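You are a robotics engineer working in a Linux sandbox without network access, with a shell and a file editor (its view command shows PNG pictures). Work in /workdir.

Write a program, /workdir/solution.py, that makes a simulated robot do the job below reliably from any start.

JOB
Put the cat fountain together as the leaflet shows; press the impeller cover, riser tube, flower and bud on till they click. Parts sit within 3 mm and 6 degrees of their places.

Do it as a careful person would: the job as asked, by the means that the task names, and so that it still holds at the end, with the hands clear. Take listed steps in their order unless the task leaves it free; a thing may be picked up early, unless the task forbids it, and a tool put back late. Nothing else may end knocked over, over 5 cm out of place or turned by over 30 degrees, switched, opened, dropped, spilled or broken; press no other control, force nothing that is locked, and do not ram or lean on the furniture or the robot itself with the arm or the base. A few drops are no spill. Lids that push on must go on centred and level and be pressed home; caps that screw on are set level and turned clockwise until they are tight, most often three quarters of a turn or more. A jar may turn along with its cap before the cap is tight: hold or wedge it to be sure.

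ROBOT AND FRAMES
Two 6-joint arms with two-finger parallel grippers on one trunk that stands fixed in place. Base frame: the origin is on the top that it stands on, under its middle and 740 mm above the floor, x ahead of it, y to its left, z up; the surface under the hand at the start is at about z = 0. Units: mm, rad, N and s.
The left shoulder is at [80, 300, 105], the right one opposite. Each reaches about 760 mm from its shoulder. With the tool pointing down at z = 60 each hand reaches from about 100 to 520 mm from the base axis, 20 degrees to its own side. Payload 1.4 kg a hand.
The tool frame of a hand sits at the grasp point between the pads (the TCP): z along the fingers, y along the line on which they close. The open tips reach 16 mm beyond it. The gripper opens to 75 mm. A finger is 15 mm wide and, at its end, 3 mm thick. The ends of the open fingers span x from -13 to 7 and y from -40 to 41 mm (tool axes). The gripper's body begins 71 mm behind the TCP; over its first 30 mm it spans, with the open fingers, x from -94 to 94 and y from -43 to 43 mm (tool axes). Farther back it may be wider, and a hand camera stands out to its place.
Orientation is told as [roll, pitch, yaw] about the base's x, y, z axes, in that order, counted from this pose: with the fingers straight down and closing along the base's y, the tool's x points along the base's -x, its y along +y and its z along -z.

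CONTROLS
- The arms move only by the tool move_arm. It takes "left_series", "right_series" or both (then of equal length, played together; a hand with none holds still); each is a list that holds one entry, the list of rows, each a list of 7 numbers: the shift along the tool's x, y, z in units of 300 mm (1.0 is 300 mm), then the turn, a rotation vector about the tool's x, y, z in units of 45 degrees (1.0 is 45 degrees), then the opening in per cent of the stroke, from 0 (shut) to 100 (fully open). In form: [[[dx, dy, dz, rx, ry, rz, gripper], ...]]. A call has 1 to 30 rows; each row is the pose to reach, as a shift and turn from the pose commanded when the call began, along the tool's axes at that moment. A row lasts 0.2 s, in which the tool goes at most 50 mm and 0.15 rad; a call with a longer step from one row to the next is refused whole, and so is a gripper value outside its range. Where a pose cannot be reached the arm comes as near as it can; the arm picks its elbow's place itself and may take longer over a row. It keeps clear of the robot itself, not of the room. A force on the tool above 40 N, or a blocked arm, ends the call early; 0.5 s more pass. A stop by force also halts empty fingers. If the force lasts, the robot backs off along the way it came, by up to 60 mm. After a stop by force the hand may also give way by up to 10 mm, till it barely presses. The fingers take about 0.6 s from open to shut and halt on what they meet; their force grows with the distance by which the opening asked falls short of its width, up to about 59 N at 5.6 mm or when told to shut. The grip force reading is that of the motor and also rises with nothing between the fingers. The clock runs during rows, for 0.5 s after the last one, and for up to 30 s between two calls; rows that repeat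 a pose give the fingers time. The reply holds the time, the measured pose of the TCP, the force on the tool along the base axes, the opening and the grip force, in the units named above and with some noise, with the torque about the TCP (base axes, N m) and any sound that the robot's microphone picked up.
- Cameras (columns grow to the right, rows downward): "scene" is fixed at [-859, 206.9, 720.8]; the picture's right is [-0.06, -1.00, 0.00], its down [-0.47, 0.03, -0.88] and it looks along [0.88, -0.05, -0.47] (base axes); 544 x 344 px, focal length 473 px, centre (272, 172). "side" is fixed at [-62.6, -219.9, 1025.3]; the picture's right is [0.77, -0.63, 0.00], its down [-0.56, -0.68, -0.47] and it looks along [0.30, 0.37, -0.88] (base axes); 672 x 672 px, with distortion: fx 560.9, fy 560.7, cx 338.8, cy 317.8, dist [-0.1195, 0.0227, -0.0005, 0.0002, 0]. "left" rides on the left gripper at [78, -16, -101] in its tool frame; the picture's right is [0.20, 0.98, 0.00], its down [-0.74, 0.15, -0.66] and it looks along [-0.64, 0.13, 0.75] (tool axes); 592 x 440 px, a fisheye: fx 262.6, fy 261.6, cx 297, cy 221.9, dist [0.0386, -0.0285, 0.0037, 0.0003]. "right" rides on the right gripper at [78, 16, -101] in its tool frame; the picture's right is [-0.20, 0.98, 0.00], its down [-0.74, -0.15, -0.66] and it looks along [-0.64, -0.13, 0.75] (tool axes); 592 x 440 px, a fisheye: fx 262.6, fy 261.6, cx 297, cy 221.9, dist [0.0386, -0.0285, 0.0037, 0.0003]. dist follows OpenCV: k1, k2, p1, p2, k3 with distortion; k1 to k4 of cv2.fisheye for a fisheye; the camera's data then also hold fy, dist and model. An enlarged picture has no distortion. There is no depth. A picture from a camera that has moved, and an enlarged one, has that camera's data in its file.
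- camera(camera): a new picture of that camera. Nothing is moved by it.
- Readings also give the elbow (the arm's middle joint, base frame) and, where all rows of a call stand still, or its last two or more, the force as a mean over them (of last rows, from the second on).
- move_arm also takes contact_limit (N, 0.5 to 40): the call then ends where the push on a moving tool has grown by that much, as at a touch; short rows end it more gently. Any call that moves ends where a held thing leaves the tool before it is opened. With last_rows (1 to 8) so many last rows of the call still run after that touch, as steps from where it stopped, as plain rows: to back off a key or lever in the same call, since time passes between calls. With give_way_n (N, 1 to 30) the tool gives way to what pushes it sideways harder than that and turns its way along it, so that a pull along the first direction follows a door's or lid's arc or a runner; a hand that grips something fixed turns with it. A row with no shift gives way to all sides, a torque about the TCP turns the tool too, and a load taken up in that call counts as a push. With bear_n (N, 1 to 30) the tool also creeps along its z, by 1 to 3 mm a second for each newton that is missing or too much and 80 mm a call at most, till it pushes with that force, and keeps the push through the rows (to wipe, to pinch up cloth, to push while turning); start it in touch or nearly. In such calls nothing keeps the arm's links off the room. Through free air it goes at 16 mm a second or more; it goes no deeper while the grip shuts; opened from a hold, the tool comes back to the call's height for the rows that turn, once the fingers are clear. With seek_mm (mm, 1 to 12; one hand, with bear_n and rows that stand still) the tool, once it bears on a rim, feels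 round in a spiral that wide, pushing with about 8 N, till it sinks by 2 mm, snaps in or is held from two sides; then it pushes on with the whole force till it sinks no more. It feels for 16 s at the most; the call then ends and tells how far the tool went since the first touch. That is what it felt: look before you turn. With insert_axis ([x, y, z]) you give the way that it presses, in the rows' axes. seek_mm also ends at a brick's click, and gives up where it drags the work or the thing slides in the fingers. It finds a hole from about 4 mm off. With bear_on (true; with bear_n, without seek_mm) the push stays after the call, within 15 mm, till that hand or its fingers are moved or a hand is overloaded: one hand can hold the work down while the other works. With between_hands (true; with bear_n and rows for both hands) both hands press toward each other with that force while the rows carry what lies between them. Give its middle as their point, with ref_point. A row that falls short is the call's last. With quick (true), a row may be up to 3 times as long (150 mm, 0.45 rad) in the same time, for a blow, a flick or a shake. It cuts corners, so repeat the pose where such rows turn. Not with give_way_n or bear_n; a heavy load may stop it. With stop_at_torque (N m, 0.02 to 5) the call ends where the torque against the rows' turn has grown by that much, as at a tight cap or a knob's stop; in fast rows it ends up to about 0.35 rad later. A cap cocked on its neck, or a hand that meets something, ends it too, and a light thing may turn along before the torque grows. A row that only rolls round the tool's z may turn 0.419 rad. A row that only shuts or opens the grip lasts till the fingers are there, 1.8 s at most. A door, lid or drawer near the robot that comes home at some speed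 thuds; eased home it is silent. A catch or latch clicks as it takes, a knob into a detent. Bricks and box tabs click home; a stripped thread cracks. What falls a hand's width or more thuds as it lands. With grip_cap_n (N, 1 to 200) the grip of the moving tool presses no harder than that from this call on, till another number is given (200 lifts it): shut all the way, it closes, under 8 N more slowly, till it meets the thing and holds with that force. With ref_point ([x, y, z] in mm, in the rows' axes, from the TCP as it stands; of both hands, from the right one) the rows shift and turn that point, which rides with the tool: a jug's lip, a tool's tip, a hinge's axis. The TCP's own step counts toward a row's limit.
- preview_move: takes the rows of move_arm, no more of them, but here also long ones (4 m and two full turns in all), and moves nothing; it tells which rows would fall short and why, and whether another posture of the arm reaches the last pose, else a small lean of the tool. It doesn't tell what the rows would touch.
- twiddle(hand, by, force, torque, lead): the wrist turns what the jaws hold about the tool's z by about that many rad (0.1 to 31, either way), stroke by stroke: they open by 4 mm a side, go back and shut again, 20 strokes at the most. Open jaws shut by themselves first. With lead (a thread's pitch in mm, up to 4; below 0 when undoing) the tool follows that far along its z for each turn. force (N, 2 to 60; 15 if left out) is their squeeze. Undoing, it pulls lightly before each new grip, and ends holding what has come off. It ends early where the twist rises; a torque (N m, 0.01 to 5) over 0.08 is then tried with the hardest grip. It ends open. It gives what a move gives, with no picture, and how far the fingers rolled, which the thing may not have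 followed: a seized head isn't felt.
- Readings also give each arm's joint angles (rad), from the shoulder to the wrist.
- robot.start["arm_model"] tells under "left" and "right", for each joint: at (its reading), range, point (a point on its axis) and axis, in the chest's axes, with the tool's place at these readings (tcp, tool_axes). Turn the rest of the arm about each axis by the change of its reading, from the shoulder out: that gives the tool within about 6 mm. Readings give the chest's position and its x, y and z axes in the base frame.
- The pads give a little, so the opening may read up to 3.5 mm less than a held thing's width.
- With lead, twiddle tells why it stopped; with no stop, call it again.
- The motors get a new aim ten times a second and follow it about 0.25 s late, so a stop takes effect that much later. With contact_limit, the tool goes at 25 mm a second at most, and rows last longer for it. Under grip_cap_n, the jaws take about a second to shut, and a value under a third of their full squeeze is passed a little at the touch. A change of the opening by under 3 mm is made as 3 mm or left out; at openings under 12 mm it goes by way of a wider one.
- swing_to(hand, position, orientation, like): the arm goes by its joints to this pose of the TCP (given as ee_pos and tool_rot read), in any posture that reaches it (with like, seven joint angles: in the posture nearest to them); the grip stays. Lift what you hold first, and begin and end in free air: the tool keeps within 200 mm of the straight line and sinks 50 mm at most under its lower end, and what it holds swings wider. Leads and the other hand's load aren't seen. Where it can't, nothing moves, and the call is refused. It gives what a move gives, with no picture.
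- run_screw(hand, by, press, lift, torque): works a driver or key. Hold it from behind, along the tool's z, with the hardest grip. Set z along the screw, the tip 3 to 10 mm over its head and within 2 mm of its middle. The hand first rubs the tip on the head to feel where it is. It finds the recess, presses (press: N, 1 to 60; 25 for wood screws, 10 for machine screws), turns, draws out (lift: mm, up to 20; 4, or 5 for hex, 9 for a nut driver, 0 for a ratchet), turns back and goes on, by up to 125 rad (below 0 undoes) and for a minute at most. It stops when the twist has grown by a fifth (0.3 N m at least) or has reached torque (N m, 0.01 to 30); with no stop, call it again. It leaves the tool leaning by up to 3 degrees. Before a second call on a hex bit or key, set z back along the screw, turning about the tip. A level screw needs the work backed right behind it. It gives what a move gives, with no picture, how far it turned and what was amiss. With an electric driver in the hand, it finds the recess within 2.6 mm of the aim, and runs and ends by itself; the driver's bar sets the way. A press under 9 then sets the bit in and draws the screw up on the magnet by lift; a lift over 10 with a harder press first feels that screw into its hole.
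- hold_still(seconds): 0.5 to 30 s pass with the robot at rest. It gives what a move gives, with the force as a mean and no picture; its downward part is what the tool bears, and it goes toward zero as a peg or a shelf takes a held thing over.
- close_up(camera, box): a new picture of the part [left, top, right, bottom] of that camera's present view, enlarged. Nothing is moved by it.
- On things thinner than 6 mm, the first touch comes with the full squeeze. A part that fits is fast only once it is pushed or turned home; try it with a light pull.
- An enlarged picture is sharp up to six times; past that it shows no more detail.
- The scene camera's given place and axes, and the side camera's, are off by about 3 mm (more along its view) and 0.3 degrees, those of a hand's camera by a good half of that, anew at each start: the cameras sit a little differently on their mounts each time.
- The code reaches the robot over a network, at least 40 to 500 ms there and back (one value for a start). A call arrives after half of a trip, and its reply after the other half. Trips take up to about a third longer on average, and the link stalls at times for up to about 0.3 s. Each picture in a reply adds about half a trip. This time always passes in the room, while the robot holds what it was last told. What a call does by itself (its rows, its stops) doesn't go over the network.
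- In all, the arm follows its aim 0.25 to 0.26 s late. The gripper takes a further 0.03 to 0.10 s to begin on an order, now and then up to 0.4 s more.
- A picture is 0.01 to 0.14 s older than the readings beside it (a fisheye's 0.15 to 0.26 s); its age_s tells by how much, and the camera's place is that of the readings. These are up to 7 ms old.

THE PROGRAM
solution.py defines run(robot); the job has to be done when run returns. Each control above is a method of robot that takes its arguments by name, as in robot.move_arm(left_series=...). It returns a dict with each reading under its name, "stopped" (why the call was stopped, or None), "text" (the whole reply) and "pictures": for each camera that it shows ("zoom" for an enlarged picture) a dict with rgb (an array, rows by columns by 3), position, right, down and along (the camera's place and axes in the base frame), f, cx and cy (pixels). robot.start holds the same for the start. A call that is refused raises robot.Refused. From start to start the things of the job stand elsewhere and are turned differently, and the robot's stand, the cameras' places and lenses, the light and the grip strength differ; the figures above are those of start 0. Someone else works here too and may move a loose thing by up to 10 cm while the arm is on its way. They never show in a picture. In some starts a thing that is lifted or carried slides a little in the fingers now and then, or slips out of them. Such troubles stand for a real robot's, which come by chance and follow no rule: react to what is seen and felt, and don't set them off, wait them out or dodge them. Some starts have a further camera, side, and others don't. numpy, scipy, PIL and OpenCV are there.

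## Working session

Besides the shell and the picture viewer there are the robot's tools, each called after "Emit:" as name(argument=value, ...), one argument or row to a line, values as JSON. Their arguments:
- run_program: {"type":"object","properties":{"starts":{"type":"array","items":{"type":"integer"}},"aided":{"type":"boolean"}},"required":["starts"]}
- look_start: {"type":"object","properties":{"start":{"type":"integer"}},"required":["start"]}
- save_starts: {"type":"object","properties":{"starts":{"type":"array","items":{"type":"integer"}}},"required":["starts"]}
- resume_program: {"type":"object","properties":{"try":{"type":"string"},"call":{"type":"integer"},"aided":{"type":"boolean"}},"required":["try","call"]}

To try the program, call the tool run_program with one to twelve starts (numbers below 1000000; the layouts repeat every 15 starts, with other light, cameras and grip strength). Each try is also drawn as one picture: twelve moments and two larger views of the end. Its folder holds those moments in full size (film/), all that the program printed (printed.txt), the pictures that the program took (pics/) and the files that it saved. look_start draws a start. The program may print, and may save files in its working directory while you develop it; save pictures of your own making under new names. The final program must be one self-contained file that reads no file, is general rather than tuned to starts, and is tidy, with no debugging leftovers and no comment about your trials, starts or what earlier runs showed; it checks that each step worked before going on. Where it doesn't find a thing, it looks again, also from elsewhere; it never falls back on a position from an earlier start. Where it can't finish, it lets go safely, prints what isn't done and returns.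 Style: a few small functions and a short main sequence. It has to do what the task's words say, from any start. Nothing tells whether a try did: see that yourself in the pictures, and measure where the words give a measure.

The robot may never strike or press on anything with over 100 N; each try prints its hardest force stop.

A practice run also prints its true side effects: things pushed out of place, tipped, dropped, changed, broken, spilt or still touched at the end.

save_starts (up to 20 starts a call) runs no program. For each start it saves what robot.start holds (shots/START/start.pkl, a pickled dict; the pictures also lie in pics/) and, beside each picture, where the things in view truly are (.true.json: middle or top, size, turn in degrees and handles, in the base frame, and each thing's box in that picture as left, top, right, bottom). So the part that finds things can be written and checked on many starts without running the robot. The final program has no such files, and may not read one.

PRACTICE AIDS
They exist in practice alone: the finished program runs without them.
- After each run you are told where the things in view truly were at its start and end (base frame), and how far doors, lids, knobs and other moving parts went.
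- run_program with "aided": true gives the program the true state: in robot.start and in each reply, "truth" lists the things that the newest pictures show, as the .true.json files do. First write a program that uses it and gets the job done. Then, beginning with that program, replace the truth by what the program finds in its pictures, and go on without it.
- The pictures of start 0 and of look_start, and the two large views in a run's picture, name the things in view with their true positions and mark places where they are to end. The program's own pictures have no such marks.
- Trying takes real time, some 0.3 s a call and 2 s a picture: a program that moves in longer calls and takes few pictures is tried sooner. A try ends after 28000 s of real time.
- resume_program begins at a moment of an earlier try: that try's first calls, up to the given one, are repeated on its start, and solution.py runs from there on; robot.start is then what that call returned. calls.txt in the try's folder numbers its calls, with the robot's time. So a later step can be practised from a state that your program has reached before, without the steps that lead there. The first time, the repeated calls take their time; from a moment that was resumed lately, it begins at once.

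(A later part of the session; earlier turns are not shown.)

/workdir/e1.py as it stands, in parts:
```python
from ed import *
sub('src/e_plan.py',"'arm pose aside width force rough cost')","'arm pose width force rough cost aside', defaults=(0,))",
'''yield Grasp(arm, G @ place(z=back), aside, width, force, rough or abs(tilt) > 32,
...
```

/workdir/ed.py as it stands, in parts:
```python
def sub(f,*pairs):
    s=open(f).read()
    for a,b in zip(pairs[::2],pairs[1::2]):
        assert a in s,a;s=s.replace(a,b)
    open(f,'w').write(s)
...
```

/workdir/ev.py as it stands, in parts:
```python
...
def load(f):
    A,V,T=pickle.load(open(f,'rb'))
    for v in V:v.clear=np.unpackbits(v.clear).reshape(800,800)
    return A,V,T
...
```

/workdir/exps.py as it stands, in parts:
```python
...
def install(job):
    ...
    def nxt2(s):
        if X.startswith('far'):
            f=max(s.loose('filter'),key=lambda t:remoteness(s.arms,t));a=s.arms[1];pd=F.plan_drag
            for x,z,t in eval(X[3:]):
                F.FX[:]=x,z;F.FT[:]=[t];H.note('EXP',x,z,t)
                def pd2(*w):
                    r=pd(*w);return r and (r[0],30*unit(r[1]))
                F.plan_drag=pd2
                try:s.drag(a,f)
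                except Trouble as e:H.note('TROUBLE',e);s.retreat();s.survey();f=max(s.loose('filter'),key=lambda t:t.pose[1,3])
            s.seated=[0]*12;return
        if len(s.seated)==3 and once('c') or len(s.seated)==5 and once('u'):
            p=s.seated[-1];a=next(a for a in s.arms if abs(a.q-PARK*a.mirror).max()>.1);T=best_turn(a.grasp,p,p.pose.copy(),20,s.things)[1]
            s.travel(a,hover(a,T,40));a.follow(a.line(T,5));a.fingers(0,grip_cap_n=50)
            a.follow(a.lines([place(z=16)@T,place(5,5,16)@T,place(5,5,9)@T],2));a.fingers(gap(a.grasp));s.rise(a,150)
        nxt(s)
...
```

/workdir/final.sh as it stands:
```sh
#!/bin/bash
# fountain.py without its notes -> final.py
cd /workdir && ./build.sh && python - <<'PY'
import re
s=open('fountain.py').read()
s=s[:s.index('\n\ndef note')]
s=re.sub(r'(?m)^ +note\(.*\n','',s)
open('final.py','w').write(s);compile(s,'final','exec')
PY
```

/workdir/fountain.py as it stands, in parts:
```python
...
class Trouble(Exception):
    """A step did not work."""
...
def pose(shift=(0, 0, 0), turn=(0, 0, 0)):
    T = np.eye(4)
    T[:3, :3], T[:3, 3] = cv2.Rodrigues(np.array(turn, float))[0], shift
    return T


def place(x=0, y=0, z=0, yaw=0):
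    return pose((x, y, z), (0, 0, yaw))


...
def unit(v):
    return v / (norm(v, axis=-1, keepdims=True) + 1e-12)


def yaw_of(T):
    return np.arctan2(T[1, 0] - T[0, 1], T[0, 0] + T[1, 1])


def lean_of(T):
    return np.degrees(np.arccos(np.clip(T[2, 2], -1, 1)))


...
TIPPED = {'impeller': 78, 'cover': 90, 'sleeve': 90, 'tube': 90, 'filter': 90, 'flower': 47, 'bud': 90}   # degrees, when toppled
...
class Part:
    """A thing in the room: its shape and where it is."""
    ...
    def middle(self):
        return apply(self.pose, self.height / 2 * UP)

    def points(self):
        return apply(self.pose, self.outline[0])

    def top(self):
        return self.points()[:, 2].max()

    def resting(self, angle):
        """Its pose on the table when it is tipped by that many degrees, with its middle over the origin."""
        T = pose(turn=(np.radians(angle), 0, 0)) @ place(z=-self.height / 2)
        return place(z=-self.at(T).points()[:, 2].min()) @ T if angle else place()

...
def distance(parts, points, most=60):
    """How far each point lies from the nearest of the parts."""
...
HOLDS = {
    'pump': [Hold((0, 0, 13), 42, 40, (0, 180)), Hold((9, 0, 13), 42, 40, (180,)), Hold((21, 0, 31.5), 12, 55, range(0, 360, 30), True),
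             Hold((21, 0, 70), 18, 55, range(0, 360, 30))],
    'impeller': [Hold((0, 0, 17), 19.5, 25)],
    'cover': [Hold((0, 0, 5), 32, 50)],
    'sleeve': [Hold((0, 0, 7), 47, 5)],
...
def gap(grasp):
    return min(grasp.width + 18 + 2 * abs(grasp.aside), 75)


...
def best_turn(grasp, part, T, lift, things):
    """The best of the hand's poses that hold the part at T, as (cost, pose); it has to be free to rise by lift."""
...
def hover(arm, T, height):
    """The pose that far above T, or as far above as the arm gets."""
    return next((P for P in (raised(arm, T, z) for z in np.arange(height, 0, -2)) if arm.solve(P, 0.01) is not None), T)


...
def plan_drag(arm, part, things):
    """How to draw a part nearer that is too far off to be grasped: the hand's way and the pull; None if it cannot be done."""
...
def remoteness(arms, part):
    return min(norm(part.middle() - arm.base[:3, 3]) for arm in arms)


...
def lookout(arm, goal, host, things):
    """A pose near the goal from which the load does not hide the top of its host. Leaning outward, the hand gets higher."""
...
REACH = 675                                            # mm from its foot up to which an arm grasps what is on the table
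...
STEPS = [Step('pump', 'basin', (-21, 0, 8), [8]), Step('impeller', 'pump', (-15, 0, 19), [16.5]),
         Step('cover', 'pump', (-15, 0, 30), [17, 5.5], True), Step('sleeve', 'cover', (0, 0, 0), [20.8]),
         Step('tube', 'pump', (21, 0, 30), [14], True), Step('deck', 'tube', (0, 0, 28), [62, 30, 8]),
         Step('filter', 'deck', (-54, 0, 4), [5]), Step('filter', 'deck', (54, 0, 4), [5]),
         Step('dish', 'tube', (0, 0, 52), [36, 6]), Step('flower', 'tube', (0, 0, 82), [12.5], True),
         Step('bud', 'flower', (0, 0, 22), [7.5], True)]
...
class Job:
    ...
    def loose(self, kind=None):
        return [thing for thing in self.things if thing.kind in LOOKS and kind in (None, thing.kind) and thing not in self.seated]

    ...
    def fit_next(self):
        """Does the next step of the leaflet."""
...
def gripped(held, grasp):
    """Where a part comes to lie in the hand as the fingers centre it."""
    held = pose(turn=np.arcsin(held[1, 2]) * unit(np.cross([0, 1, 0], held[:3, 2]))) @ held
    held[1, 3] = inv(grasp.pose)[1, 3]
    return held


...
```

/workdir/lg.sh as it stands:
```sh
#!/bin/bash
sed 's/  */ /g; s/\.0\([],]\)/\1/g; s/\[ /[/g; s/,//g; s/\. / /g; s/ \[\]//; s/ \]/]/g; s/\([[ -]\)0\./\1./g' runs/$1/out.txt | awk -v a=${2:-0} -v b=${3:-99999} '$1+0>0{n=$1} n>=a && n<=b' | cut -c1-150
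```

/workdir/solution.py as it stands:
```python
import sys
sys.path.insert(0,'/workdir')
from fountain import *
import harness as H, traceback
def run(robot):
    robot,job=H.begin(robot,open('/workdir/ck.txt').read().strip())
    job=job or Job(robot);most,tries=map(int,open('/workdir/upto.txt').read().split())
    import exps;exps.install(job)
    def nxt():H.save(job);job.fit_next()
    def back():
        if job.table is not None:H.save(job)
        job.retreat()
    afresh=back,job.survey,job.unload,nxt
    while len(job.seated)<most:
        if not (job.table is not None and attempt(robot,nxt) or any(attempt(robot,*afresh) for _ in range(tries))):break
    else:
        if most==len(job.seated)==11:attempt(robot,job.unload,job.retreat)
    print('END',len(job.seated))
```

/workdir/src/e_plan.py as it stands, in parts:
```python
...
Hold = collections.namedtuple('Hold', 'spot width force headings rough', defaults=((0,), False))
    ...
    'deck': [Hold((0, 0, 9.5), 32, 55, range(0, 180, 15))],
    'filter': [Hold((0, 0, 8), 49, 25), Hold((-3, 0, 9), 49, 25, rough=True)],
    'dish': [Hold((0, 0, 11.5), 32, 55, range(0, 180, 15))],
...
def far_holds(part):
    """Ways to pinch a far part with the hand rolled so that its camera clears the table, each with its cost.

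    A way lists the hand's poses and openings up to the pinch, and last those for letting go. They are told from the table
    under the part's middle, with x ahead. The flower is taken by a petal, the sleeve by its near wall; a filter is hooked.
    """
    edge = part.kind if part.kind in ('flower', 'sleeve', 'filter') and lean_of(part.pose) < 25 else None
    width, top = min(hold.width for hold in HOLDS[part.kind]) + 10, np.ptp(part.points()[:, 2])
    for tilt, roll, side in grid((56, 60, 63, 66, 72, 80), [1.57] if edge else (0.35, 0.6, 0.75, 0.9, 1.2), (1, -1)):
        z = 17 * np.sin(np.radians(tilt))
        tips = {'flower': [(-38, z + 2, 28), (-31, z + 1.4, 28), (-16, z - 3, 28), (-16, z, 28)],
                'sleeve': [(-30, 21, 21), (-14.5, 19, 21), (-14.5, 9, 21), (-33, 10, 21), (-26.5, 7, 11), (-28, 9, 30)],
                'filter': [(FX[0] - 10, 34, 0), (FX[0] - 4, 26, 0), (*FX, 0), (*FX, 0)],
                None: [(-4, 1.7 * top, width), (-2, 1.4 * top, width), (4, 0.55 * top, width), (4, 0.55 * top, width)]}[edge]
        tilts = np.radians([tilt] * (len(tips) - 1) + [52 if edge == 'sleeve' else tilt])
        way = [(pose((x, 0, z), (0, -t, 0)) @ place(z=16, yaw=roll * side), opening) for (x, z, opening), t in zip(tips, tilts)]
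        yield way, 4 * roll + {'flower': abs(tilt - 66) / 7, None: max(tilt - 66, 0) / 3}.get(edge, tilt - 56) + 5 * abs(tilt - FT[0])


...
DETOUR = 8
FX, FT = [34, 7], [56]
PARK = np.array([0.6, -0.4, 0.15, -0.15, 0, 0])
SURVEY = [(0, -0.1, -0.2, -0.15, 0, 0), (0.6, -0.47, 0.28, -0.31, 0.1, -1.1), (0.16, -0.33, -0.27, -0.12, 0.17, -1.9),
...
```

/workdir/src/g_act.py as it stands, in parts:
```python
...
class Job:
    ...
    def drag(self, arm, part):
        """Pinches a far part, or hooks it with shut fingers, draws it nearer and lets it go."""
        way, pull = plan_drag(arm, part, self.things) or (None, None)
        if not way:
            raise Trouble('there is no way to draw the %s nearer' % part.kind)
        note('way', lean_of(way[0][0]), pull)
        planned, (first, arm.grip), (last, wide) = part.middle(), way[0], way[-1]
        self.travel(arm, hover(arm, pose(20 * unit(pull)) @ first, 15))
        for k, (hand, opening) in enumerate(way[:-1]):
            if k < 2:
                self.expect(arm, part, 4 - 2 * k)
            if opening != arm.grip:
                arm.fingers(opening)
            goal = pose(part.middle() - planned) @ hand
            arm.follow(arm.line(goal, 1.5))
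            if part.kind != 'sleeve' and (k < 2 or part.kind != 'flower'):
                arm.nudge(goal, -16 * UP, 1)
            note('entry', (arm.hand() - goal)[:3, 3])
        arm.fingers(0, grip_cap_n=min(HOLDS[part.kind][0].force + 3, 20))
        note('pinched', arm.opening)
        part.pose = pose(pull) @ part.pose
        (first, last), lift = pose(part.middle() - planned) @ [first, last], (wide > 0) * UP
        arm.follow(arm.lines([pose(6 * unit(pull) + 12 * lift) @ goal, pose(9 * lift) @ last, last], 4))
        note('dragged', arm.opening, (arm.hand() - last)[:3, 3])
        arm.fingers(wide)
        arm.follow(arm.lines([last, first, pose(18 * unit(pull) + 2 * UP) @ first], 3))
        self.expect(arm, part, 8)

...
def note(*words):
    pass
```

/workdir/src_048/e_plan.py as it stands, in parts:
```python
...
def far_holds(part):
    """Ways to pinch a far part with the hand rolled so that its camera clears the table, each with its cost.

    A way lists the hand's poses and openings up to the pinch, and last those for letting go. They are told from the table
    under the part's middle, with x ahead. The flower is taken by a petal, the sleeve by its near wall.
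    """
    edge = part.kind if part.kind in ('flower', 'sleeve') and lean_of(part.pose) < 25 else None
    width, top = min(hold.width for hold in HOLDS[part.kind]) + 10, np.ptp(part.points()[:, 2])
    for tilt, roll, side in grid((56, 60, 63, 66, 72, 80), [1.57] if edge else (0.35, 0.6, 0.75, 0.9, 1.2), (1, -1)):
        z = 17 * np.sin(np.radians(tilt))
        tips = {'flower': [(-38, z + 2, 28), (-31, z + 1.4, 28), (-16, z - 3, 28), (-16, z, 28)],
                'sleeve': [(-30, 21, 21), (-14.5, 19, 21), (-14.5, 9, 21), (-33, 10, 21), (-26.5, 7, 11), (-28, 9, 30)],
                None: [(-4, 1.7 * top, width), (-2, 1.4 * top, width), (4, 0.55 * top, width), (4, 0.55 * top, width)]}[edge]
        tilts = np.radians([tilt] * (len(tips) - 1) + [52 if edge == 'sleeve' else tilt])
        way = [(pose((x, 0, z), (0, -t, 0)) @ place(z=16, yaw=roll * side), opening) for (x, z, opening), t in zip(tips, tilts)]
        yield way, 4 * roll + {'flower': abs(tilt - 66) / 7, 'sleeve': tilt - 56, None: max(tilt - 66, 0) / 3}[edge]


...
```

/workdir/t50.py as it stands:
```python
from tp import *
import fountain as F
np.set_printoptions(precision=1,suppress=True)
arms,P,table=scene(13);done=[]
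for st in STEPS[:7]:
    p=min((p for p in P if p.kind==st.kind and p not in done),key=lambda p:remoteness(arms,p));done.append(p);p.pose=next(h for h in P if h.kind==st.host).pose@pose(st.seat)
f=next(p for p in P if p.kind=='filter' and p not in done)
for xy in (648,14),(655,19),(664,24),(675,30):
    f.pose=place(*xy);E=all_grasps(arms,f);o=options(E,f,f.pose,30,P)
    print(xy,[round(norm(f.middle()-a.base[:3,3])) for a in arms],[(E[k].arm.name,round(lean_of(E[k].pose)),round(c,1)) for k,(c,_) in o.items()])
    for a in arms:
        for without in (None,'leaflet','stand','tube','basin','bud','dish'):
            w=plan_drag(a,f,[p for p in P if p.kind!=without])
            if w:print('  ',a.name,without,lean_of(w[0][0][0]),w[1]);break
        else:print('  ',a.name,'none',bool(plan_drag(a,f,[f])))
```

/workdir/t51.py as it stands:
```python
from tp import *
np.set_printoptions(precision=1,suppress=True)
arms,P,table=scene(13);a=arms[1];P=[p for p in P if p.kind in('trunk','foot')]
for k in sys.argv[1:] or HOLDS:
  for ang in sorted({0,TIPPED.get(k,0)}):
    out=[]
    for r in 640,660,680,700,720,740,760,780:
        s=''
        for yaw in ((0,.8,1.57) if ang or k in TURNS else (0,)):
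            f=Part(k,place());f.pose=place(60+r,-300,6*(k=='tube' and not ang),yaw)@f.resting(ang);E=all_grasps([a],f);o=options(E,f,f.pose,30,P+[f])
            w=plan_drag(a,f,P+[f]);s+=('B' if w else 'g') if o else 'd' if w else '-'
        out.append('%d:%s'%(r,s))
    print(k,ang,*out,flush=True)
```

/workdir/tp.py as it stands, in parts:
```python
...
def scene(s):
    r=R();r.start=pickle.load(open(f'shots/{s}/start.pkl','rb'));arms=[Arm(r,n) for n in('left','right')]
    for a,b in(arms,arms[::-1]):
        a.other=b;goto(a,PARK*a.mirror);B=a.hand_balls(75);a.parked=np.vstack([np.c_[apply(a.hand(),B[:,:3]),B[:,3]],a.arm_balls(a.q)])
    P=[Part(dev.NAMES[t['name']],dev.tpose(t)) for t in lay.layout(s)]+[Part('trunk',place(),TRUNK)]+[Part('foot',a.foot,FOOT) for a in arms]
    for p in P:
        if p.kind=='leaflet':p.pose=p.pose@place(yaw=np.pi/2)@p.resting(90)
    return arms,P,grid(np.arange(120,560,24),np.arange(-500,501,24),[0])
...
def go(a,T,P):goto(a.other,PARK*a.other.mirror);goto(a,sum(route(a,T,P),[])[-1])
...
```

Emit:
run_program(
  starts=[13,28,43],
  aided=true,
)

```text
start 13: the program ran to its end; ended at 352 s after 190 calls; force stops 0; side effects: none; picture: runs/052_start13/film.png
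truly, at the start (base frame, mm): fountain basin middle [218.0, 212.0, 48.0], turned 179.0 degrees; fountain pump middle [375.0, 491.0, 22.0], turned 77.0 degrees; pump impeller middle [389.0, 328.0, 14.0], turned 160.0 degrees; sponge sleeve middle [391.0, 609.0, 12.0], turned 39.0 degrees; filter deck middle [189.0, 493.0, 11.0], turned 129.0 degrees; carbon filter middle [648.0, 14.0, 8.0], turned -148.0 degrees; carbon filter middle [600.0, -70.0, 8.0], turned -162.0 degrees; drinking dish middle [182.0, -1.0, 13.0], turned -85.0 degrees; impeller cover middle [419.0, 681.0, 11.0], turned -148.0 degrees; riser tube middle [369.0, 48.0, 53.0], turned -98.0 degrees; flower spout middle [287.0, 698.0, 15.0], turned 23.0 degrees; flower bud middle [425.0, -92.0, 9.0], turned -74.0 degrees; leaflet middle [608.0, 352.0, 133.0], turned -85.0 degrees; drying stand middle [374.0, 80.0, 12.0], turned -98.0 degrees
truly, at the end (base frame, mm): fountain basin middle [218.0, 212.0, 48.0], turned 179.0 degrees; fountain pump middle [375.0, 491.0, 22.0], turned 77.0 degrees; pump impeller middle [389.0, 328.0, 14.0], turned 160.0 degrees; sponge sleeve middle [391.0, 609.0, 12.0], turned 39.0 degrees; filter deck middle [189.0, 493.0, 11.0], turned 129.0 degrees; carbon filter middle [587.0, -1.0, 8.0], turned -148.0 degrees; carbon filter middle [600.0, -70.0, 8.0], turned -162.0 degrees; drinking dish middle [182.0, -1.0, 13.0], turned -85.0 degrees; impeller cover middle [419.0, 681.0, 11.0], turned -148.0 degrees; riser tube middle [369.0, 48.0, 53.0], turned -98.0 degrees; flower spout middle [287.0, 698.0, 15.0], turned 23.0 degrees; flower bud middle [425.0, -92.0, 9.0], turned -74.0 degrees; drying stand middle [374.0, 80.0, 12.0], turned -98.0 degrees; leaflet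 middle [608.0, 352.0, 133.0], turned -85.0 degrees

start 28: the program ran to its end; ended at 329 s after 189 calls; force stops 0; side effects: none; picture: runs/052_start28/film.png
truly, at the start (base frame, mm): fountain basin middle [218.0, 212.0, 48.0], turned 179.0 degrees; fountain pump middle [375.0, 491.0, 22.0], turned 77.0 degrees; pump impeller middle [389.0, 328.0, 14.0], turned 160.0 degrees; sponge sleeve middle [391.0, 609.0, 12.0], turned 39.0 degrees; filter deck middle [189.0, 493.0, 11.0], turned 129.0 degrees; carbon filter middle [648.0, 14.0, 8.0], turned -148.0 degrees; carbon filter middle [600.0, -70.0, 8.0], turned -162.0 degrees; drinking dish middle [182.0, -1.0, 13.0], turned -85.0 degrees; impeller cover middle [419.0, 681.0, 11.0], turned -148.0 degrees; riser tube middle [369.0, 48.0, 53.0], turned -98.0 degrees; flower spout middle [287.0, 698.0, 15.0], turned 23.0 degrees; flower bud middle [425.0, -92.0, 9.0], turned -74.0 degrees; leaflet middle [608.0, 352.0, 133.0], turned -85.0 degrees; drying stand middle [374.0, 80.0, 12.0], turned -98.0 degrees
truly, at the end (base frame, mm): fountain basin middle [218.0, 212.0, 48.0], turned 179.0 degrees; fountain pump middle [375.0, 491.0, 22.0], turned 77.0 degrees; sponge sleeve middle [391.0, 609.0, 12.0], turned 39.0 degrees; filter deck middle [189.0, 493.0, 11.0], turned 129.0 degrees; carbon filter middle [583.0, 0.0, 8.0], turned -149.0 degrees; carbon filter middle [600.0, -70.0, 8.0], turned -162.0 degrees; drinking dish middle [182.0, -1.0, 13.0], turned -85.0 degrees; impeller cover middle [419.0, 681.0, 11.0], turned -148.0 degrees; riser tube middle [369.0, 48.0, 53.0], turned -98.0 degrees; flower spout middle [287.0, 698.0, 15.0], turned 23.0 degrees; flower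 bud middle [425.0, -92.0, 9.0], turned -74.0 degrees; drying stand middle [374.0, 80.0, 12.0], turned -98.0 degrees; leaflet middle [608.0, 352.0, 133.0], turned -85.0 degrees

start 43: the program ran to its end; ended at 413 s after 234 calls; force stops 0; side effects: none; picture: runs/052_start43/film.png
truly, at the start (base frame, mm): fountain basin middle [218.0, 212.0, 48.0], turned 179.0 degrees; fountain pump middle [375.0, 491.0, 22.0], turned 77.0 degrees; pump impeller middle [389.0, 328.0, 14.0], turned 160.0 degrees; sponge sleeve middle [391.0, 609.0, 12.0], turned 39.0 degrees; filter deck middle [189.0, 493.0, 11.0], turned 129.0 degrees; carbon filter middle [648.0, 14.0, 8.0], turned -148.0 degrees; carbon filter middle [600.0, -70.0, 8.0], turned -162.0 degrees; drinking dish middle [182.0, -1.0, 13.0], turned -85.0 degrees; impeller cover middle [419.0, 681.0, 11.0], turned -148.0 degrees; riser tube middle [369.0, 48.0, 53.0], turned -98.0 degrees; flower spout middle [287.0, 698.0, 15.0], turned 23.0 degrees; flower bud middle [425.0, -92.0, 9.0], turned -74.0 degrees; leaflet middle [608.0, 352.0, 133.0], turned -85.0 degrees; drying stand middle [374.0, 80.0, 12.0], turned -98.0 degrees
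truly, at the end (base frame, mm): fountain basin middle [218.0, 212.0, 48.0], turned 179.0 degrees; fountain pump middle [375.0, 491.0, 22.0], turned 77.0 degrees; pump impeller middle [389.0, 328.0, 14.0], turned 160.0 degrees; sponge sleeve middle [391.0, 609.0, 12.0], turned 39.0 degrees; filter deck middle [189.0, 493.0, 11.0], turned 129.0 degrees; carbon filter middle [599.0, 1.0, 8.0], turned -146.0 degrees; carbon filter middle [600.0, -70.0, 8.0], turned -162.0 degrees; drinking dish middle [182.0, -1.0, 13.0], turned -85.0 degrees; impeller cover middle [419.0, 681.0, 11.0], turned -148.0 degrees; riser tube middle [369.0, 48.0, 53.0], turned -98.0 degrees; flower spout middle [287.0, 698.0, 15.0], turned 23.0 degrees; flower bud middle [425.0, -92.0, 9.0], turned -74.0 degrees; drying stand middle [374.0, 80.0, 12.0], turned -98.0 degrees; leaflet middle [608.0, 352.0, 133.0], turned -85.0 degrees
```

```bash
cd /workdir; for s in 13 28 43; do ./lg.sh 052_start$s | grep -v found | sed 's/moved \[[^]]*\]//; s/fit filter//' | cut -d' ' -f2- | tr '\n' ' ' | sed 's/EXP/\nEXP/g'; done
```

```text
EXP 34 7 56 way 56.0 [-30 .6 -0]  .72  err [1.2 -1.1 1] true [648 14 8] 0 entry [.3 -.5 -.2]  .7  err [1.5 -.7 1.4] true [648 14 8] 0 entry [-.2 -.1 -.3] entry [2.1 1.5 5.9] pinched .0 dragged .0 [6.6 -2.9 7]  .72  err [1.4 -1.2 2.4] true [625 8 8] 0 
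EXP 0 11 66 way 66.0 [-30 .4 -0]  .71  err [2.1 -2.3 1.6] true [625 8 8] 0 entry [.2 .5 1.3]  .64  err [1.5 -1.4 1.6] true [625 8 8] 0 entry [-.4 -0 -1.3] entry [1.6 1.6 5.8] pinched .0 dragged .0 [6.5 -1.7 5.9]  .75  err [1.4 -.4 2.3] true [612 4 8] 0 
EXP 34 7 66 way 66.0 [-30 .2 -0]  .71  err [1.3 -.9 1] true [612 4 8] 0 entry [-.5 -.2 -1.9]  .68  err [1.1 -.3 1.7] true [612 4 8] 0 entry [-.1 -.2 .4] entry [1.5 1.5 7.6] pinched .0 dragged .0 [6 -2.3 7.9]  .69  err [1.1 -.5 2.2] true [587 -1 8] 0 12 
EXP 34 7 66 way 66.0 [-30 .6 -0]  .7  err [2.8 .2 1.9] true [648 14 8] 0 entry [-.2 .6 -.4]  .69  err [2.8 .4 2.2] true [648 14 8] 0 entry [-.1 -0 -1] entry [1.7 1.7 7.3] pinched .0 dragged .0 [6.8 -2.6 8.3]  .71  err [2.6 .4 3.1] true [624 8 8] 0 
EXP -12 9 72 way 66.0 [-30 .3 -0]  .74  err [3.1 1.1 1.9] true [624 8 8] 0 entry [-.1 0 -.1]  .68  err [3.6 .4 2.4] true [624 8 8] 0 entry [-.1 .2 -.1] entry [2.4 1.8 7.4] pinched .0 dragged .0 [6 -1.4 7.6]  .76  err [3.8 1.1 2.6] true [607 4 8] 0 
EXP 28 8 72 way 66.0 [-30 .1 -0]  .71  err [3.6 .1 1.5] true [607 4 8] 0 entry [.2 .2 1.5]  .7  err [3.2 .6 2.1] true [607 4 8] 0 entry [-.1 .3 -1] entry [1.9 1.3 8] pinched .0 dragged .0 [5.4 -.8 8.2]  .7  err [3 .8 2.5] true [583 0 8] 0 12 
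EXP 28 8 72 way 66.0 [-30 .6 -0]  .72  err [1.2 -1.6 1.1] true [648 14 8] 0 entry [-.1 .5 -.8]  .72  err [.8 -1 1.2] true [648 14 8] 0 entry [.2 .8 1.4] entry [1.8 2 7.9] pinched .0 dragged .0 [6.1 -1.3 8.5]  .75  err [.1 -1.2 2.6] true [623 8 8] 0 
EXP 10 6 66 way 66.0 [-30 .3 -0]  .74  err [1.3 -2.1 1] true [623 8 8] 0 entry [0 .2 -1]  .69  err [.5 -1.4 1.6] true [623 8 8] 0 entry [.1 -0 .6] TROUBLE the right hand is held up by something 
EXP 34 7 60 way 60.0 [-30 .3 -0]  .74  err [1.1 -.5 .9] true [624 7 8] 0 entry [-.1 -.5 1.5]  .73  err [1.1 -.8 1.5] true [624 7 8] 0 entry [-.2 -.1 -.8] entry [1.7 2 6.2] pinched .0 dragged .0 [6.8 -1.9 7.2]  .76  err [.5 -1.4 2.5] true [599 1 8] 0 12 
```

```bash
cd /workdir; cat > /tmp/e4.py <<'EOF'
from ed import *
g='src/g_act.py';e='src/e_plan.py'
sub(e,"\nFX, FT = [34, 7], [56]","", " + 5 * abs(tilt - FT[0])","",
"[(FX[0] - 10, 34, 0), (FX[0] - 4, 26, 0), (*FX, 0), (*FX, 0)]","[(x - 10, 34, 0), (x - 4, 26, 0), (x, 7, 0), (x, 7, 0)]",
"        z = 17 * np.sin(np.radians(tilt))\n","        x, z = 30 if tilt < 66 else -8, 17 * np.sin(np.radians(tilt))\n",
"the sleeve by its near wall; a filter is hooked.","the sleeve by its near wall.\n    On a filter the shut fingers only press, at its far edge if they get there.",
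", Hold((-3, 0, 9), 49, 25, rough=True)","")
sub(g,"or hooks it with shut fingers","or presses on it with shut fingers",
"if part.kind != 'sleeve' and (k < 2 or part.kind != 'flower'):","if part.kind != 'sleeve' and (k < 2 or part.kind not in ('flower', 'filter')):")
sub('exps.py',"for x,z,t in eval","fh=F.far_holds\n            for t in eval","F.FX[:]=x,z;F.FT[:]=[t];H.note('EXP',x,z,t)","F.far_holds=lambda p:[(w,c+5*abs(lean_of(w[0][0])-t)) for w,c in fh(p)];H.note('EXP',t)","30*unit","45*unit")
EOF
PYTHONPATH=. python /tmp/e4.py; ./build.sh; OMP_NUM_THREADS=1 python t51.py filter; OMP_NUM_THREADS=1 python t50.py; echo "{58:'far[66,56]',178:'far[63,66]'}" > exp.txt
```

```text
filter 0 640:B 660:B 680:B 700:d 720:d 740:d 760:d 780:d
filter 90 640:dBd 660:dBd 680:dBd 700:ddd 720:ddd 740:ddd 760:ddd 780:---
(648, 14) [651, 664] [('right', 49, np.float64(7.5)), ('right', 51, np.float64(9.9)), ('right', 52, np.float64(13.5))]
   left basin 56.0 [-68.3  -3.1  -0. ]
   right None 56.0 [-52.9 -28.4  -0. ]
(655, 19) [655, 673] [('right', 49, np.float64(20.1)), ('right', 51, np.float64(11.9)), ('right', 52, np.float64(14.7))]
   left basin 56.0 [-68.3  -3.9  -0. ]
   right None 56.0 [-52.8 -28.5  -0. ]
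(664, 24) [661, 683] [('right', 52, np.float64(21.7))]
   left basin 56.0 [-68.2  -4.8  -0. ]
   right None 56.0 [-59.8 -32.3  -0. ]
(675, 30) [669, 696] []
   left basin 56.0 [-68.1  -5.8  -0. ]
   right None 56.0 [-70.9 -38.2  -0. ]
```

Emit:
run_program(
  starts=[58,178],
  aided=true,
)

```text
start 58: the program ran to its end; ended at 229 s after 93 calls; force stops 0; side effects: none; picture: runs/053_start58/film.png
truly, at the start (base frame, mm): fountain basin middle [218.0, 212.0, 48.0], turned 179.0 degrees; fountain pump middle [375.0, 491.0, 22.0], turned 77.0 degrees; pump impeller middle [389.0, 328.0, 14.0], turned 160.0 degrees; sponge sleeve middle [391.0, 609.0, 12.0], turned 39.0 degrees; filter deck middle [189.0, 493.0, 11.0], turned 129.0 degrees; carbon filter middle [648.0, 14.0, 8.0], turned -148.0 degrees; carbon filter middle [600.0, -70.0, 8.0], turned -162.0 degrees; drinking dish middle [182.0, -1.0, 13.0], turned -85.0 degrees; impeller cover middle [419.0, 681.0, 11.0], turned -148.0 degrees; riser tube middle [369.0, 48.0, 53.0], turned -98.0 degrees; flower spout middle [287.0, 698.0, 15.0], turned 23.0 degrees; flower bud middle [425.0, -92.0, 9.0], turned -74.0 degrees; leaflet middle [608.0, 352.0, 133.0], turned -85.0 degrees; drying stand middle [374.0, 80.0, 12.0], turned -98.0 degrees
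truly, at the end (base frame, mm): fountain basin middle [218.0, 212.0, 48.0], turned 179.0 degrees; fountain pump middle [375.0, 491.0, 22.0], turned 77.0 degrees; pump impeller middle [389.0, 328.0, 14.0], turned 160.0 degrees; sponge sleeve middle [391.0, 609.0, 12.0], turned 39.0 degrees; filter deck middle [189.0, 493.0, 11.0], turned 129.0 degrees; carbon filter middle [585.0, 5.0, 8.0], turned -151.0 degrees; carbon filter middle [600.0, -70.0, 8.0], turned -162.0 degrees; drinking dish middle [182.0, -1.0, 13.0], turned -85.0 degrees; impeller cover middle [419.0, 681.0, 11.0], turned -148.0 degrees; riser tube middle [369.0, 48.0, 53.0], turned -98.0 degrees; flower spout middle [287.0, 698.0, 15.0], turned 23.0 degrees; flower bud middle [425.0, -92.0, 9.0], turned -74.0 degrees; drying stand middle [374.0, 80.0, 12.0], turned -98.0 degrees; leaflet middle [608.0, 352.0, 133.0], turned -85.0 degrees

start 178: the program ran to its end; ended at 186 s after 85 calls; force stops 0; side effects: none; picture: runs/053_start178/film.png
truly, at the start (base frame, mm): fountain basin middle [218.0, 212.0, 48.0], turned 179.0 degrees; fountain pump middle [375.0, 491.0, 22.0], turned 77.0 degrees; pump impeller middle [389.0, 328.0, 14.0], turned 160.0 degrees; sponge sleeve middle [391.0, 609.0, 12.0], turned 39.0 degrees; filter deck middle [189.0, 493.0, 11.0], turned 129.0 degrees; carbon filter middle [648.0, 14.0, 8.0], turned -148.0 degrees; carbon filter middle [600.0, -70.0, 8.0], turned -162.0 degrees; drinking dish middle [182.0, -1.0, 13.0], turned -85.0 degrees; impeller cover middle [419.0, 681.0, 11.0], turned -148.0 degrees; riser tube middle [369.0, 48.0, 53.0], turned -98.0 degrees; flower spout middle [287.0, 698.0, 15.0], turned 23.0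 degrees; flower bud middle [425.0, -92.0, 9.0], turned -74.0 degrees; leaflet middle [608.0, 352.0, 133.0], turned -85.0 degrees; drying stand middle [374.0, 80.0, 12.0], turned -98.0 degrees
truly, at the end (base frame, mm): fountain basin middle [218.0, 212.0, 48.0], turned 179.0 degrees; fountain pump middle [375.0, 491.0, 22.0], turned 77.0 degrees; pump impeller middle [389.0, 328.0, 14.0], turned 160.0 degrees; sponge sleeve middle [391.0, 609.0, 12.0], turned 39.0 degrees; filter deck middle [189.0, 493.0, 11.0], turned 129.0 degrees; carbon filter middle [579.0, 3.0, 8.0], turned -150.0 degrees; carbon filter middle [600.0, -70.0, 8.0], turned -162.0 degrees; drinking dish middle [182.0, -1.0, 13.0], turned -85.0 degrees; impeller cover middle [419.0, 681.0, 11.0], turned -148.0 degrees; riser tube middle [369.0, 48.0, 53.0], turned -98.0 degrees; flower spout middle [287.0, 698.0, 15.0], turned 23.0 degrees; flower bud middle [425.0, -92.0, 9.0], turned -74.0 degrees; drying stand middle [374.0, 80.0, 12.0], turned -98.0 degrees; leaflet middle [608.0, 352.0, 133.0], turned -85.0 degrees
```

```bash
cd /workdir; for s in 58 178; do ./lg.sh 053_start$s | grep -v found | sed 's/moved \[[^]]*\]//; s/err \[[^]]*\]//; s/fit filter//' | cut -d' ' -f2- | tr '\n' ' ' | sed 's/EXP/\nEXP/g'; done; cat > tq.py <<'EOF'
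"""planner only: someone moves the due part (or the basin) by 50..100 mm"""
from tp import *
import fountain as F,random
np.set_printoptions(precision=0,suppress=True)
class J(Job):
    def __init__(s,n):
        s.arms,s.things,s.table=scene(n);s.basin=s.loose('basin')[0];s.seated=[];s.unseated=[];s.lost=None;s.log=[]
    def pick(s,p,g,H):
        a=g.arm;a.grip=a.opening=gap(g);go(a,hover(a,H,max(p.top()+30-H[2,3],35)),s.things);a.load,a.grasp,a.held=p,g,gripped(inv(H)@p.pose,g);a.opening=g.width;a.grip=0
        s.log.append('%s:%s%d'%(p.kind[:2],a.name[0].upper(),round(lean_of(g.pose))))
    def set_down(s,a,spot):
        H=best_turn(a.grasp,a.load,spot,30,s.things)[1]
        if H is None:raise Trouble('no room')
        go(a,hover(a,H,30),s.things);a.load.pose=spot if lean_of(spot)>25 else place(*spot[:2,3],0,yaw_of(spot));a.load=None
    def drag(s,a,p):
        way,pull=plan_drag(a,p,s.things) or (0,0)
        if not way:raise Trouble('no drag')
        H,op=way[0];a.grip=a.opening=op;go(a,hover(a,pose(20*unit(pull))@H,15),s.things);p.pose=pose(pull)@p.pose;s.log.append('drag')
    def insert(s,a,st,host):
        p=a.load;T=host.pose@pose(st.seat);H=best_turn(a.grasp,p,T,st.gates[0]+16,s.things)[1]
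        if H is None:raise Trouble('no seat')
        E=place(z=st.gates[0])@H;go(a,lookout(a,E,host,s.things) if host.kind=='tube' else hover(a,E,40),s.things);p.pose=T;a.load=None;s.seated.append(p)
def case(seed):
    R=random.Random(seed);n=R.randrange(15);j=J(n);k=R.randrange(11);base=R.random()<.15
    if base:k=0
    for st in STEPS[:k]:
        p=min(j.loose(st.kind),key=lambda p:remoteness(j.arms,p),default=None)
        if not p:p=Part(st.kind,place());j.things.append(p)
        p.pose=next(h for h in(j.basin,*j.seated) if h.kind==st.host).pose@pose(st.seat);j.seated.append(p)
    for p in j.loose():
        if k and p.kind in HOLDS and remoteness(j.arms,p)>REACH:
            a=min(j.arms,key=lambda a:remoteness([a],p));p.pose=pose(unit((a.base-p.pose)[:3,3]*[1,1,0])*(remoteness([a],p)-620))@p.pose
    p=j.basin if base else min(j.loose(STEPS[k].kind),key=lambda p:remoteness(j.arms,p),default=None)
    if not p:return
    T=p.pose
    for _ in range(100):
        p.pose=place(*(T[:2,3]+R.uniform(50,100)*place(yaw=R.uniform(0,6.3))[:2,0]),0,yaw_of(T)+R.uniform(-.4,.4))
        if p.kind in('impeller','tube') and R.random()<.4:p.pose=p.pose@place(yaw=R.uniform(0,6.3))@p.resting(TIPPED[p.kind])
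        O=[t for t in j.things if t is not p]
        if distance(O,p.points()).min()>15 and min(distance([p],t.points()).min() for t in O)>15 and remoteness(j.arms,p)<775:break
    else:return
    w='%d L%d %s %s t%d r%d'%(seed,n,p.kind,p.middle()[:2],lean_of(p.pose),remoteness(j.arms,p))
    return j,p,w,11 if base else k+1
if __name__=='__main__':
  for seed in range(*map(int,sys.argv[1:])):
    c=case(seed);t0=time.time()
    if not c:continue
    j,p,w,end=c;e=''
    try:
        while len(j.seated)<end:j.fit_next()
    except Trouble as x:e='!! '+str(x)
    print(w,*j.log[-5:],e,'%.0fs'%(time.time()-t0),flush=True)
EOF
echo "{}" > exp.txt; ./final.sh; cp final.py solution.py; cp final.py final_054.py; mkdir -p bg; cp fountain.py tq.py tp.py bg/; (OMP_NUM_THREADS=1 PYTHONPATH=/workdir nohup nice -n 19 python bg/tq.py 0 400 > tq.log 2>&1 &); sleep 60; cat tq.log
```

```text
EXP 66 way 66.0 [-45 .9 -0]  .74   true [648 14 8] 0 entry [-.1 .7 -1]  .66   true [648 14 8] 0 entry [0 -.2 .4] entry [1.4 2.6 8.8] pinched .0 dragged .0 [6.8 -.6 9.7]  .8   true [626 12 8] 0 
EXP 56 way 56.0 [-45 .3 -0]  .76   true [626 12 8] 0 entry [-.4 -.2 -1.6]  .72   true [626 12 8] 0 entry [.1 .5 .4] entry [2 3.6 7.6] pinched .0 dragged .0 [7.3 -.8 8.1]  .79   true [585 5 8] 0 12 
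EXP 63 way 63.0 [-45 1 -.]  .71   true [648 14 8] 0 entry [-.1 .7 -.7]  .69   true [648 14 8] 0 entry [.2 .3 .3] entry [.8 3.3 7.9] pinched .0 dragged .0 [7.1 -2.3 9]  .71   true [613 9 8] 0 
EXP 66 way 66.0 [-45 .1 -0]  .74   true [613 9 8] 0 entry [-.4 .2 -.3]  .64   true [613 9 8] 0 entry [-.2 .7 .3] entry [2.7 2.6 9] pinched .0 dragged .0 [6.4 -1 9.2]  .75   true [579 3 8] 0 12 Traceback (most recent call last):
  File "/workdir/bg/tq.py", line 2, in <module>
    from tp import *
  File "/workdir/bg/tp.py", line 1, in <module>
    import sys,time,pickle,dev,lay
  File "/workdir/dev.py", line 2, in <module>
    import os,pickle,cv2,time,numpy as np,glob
ModuleNotFoundError: No module named 'cv2'
```

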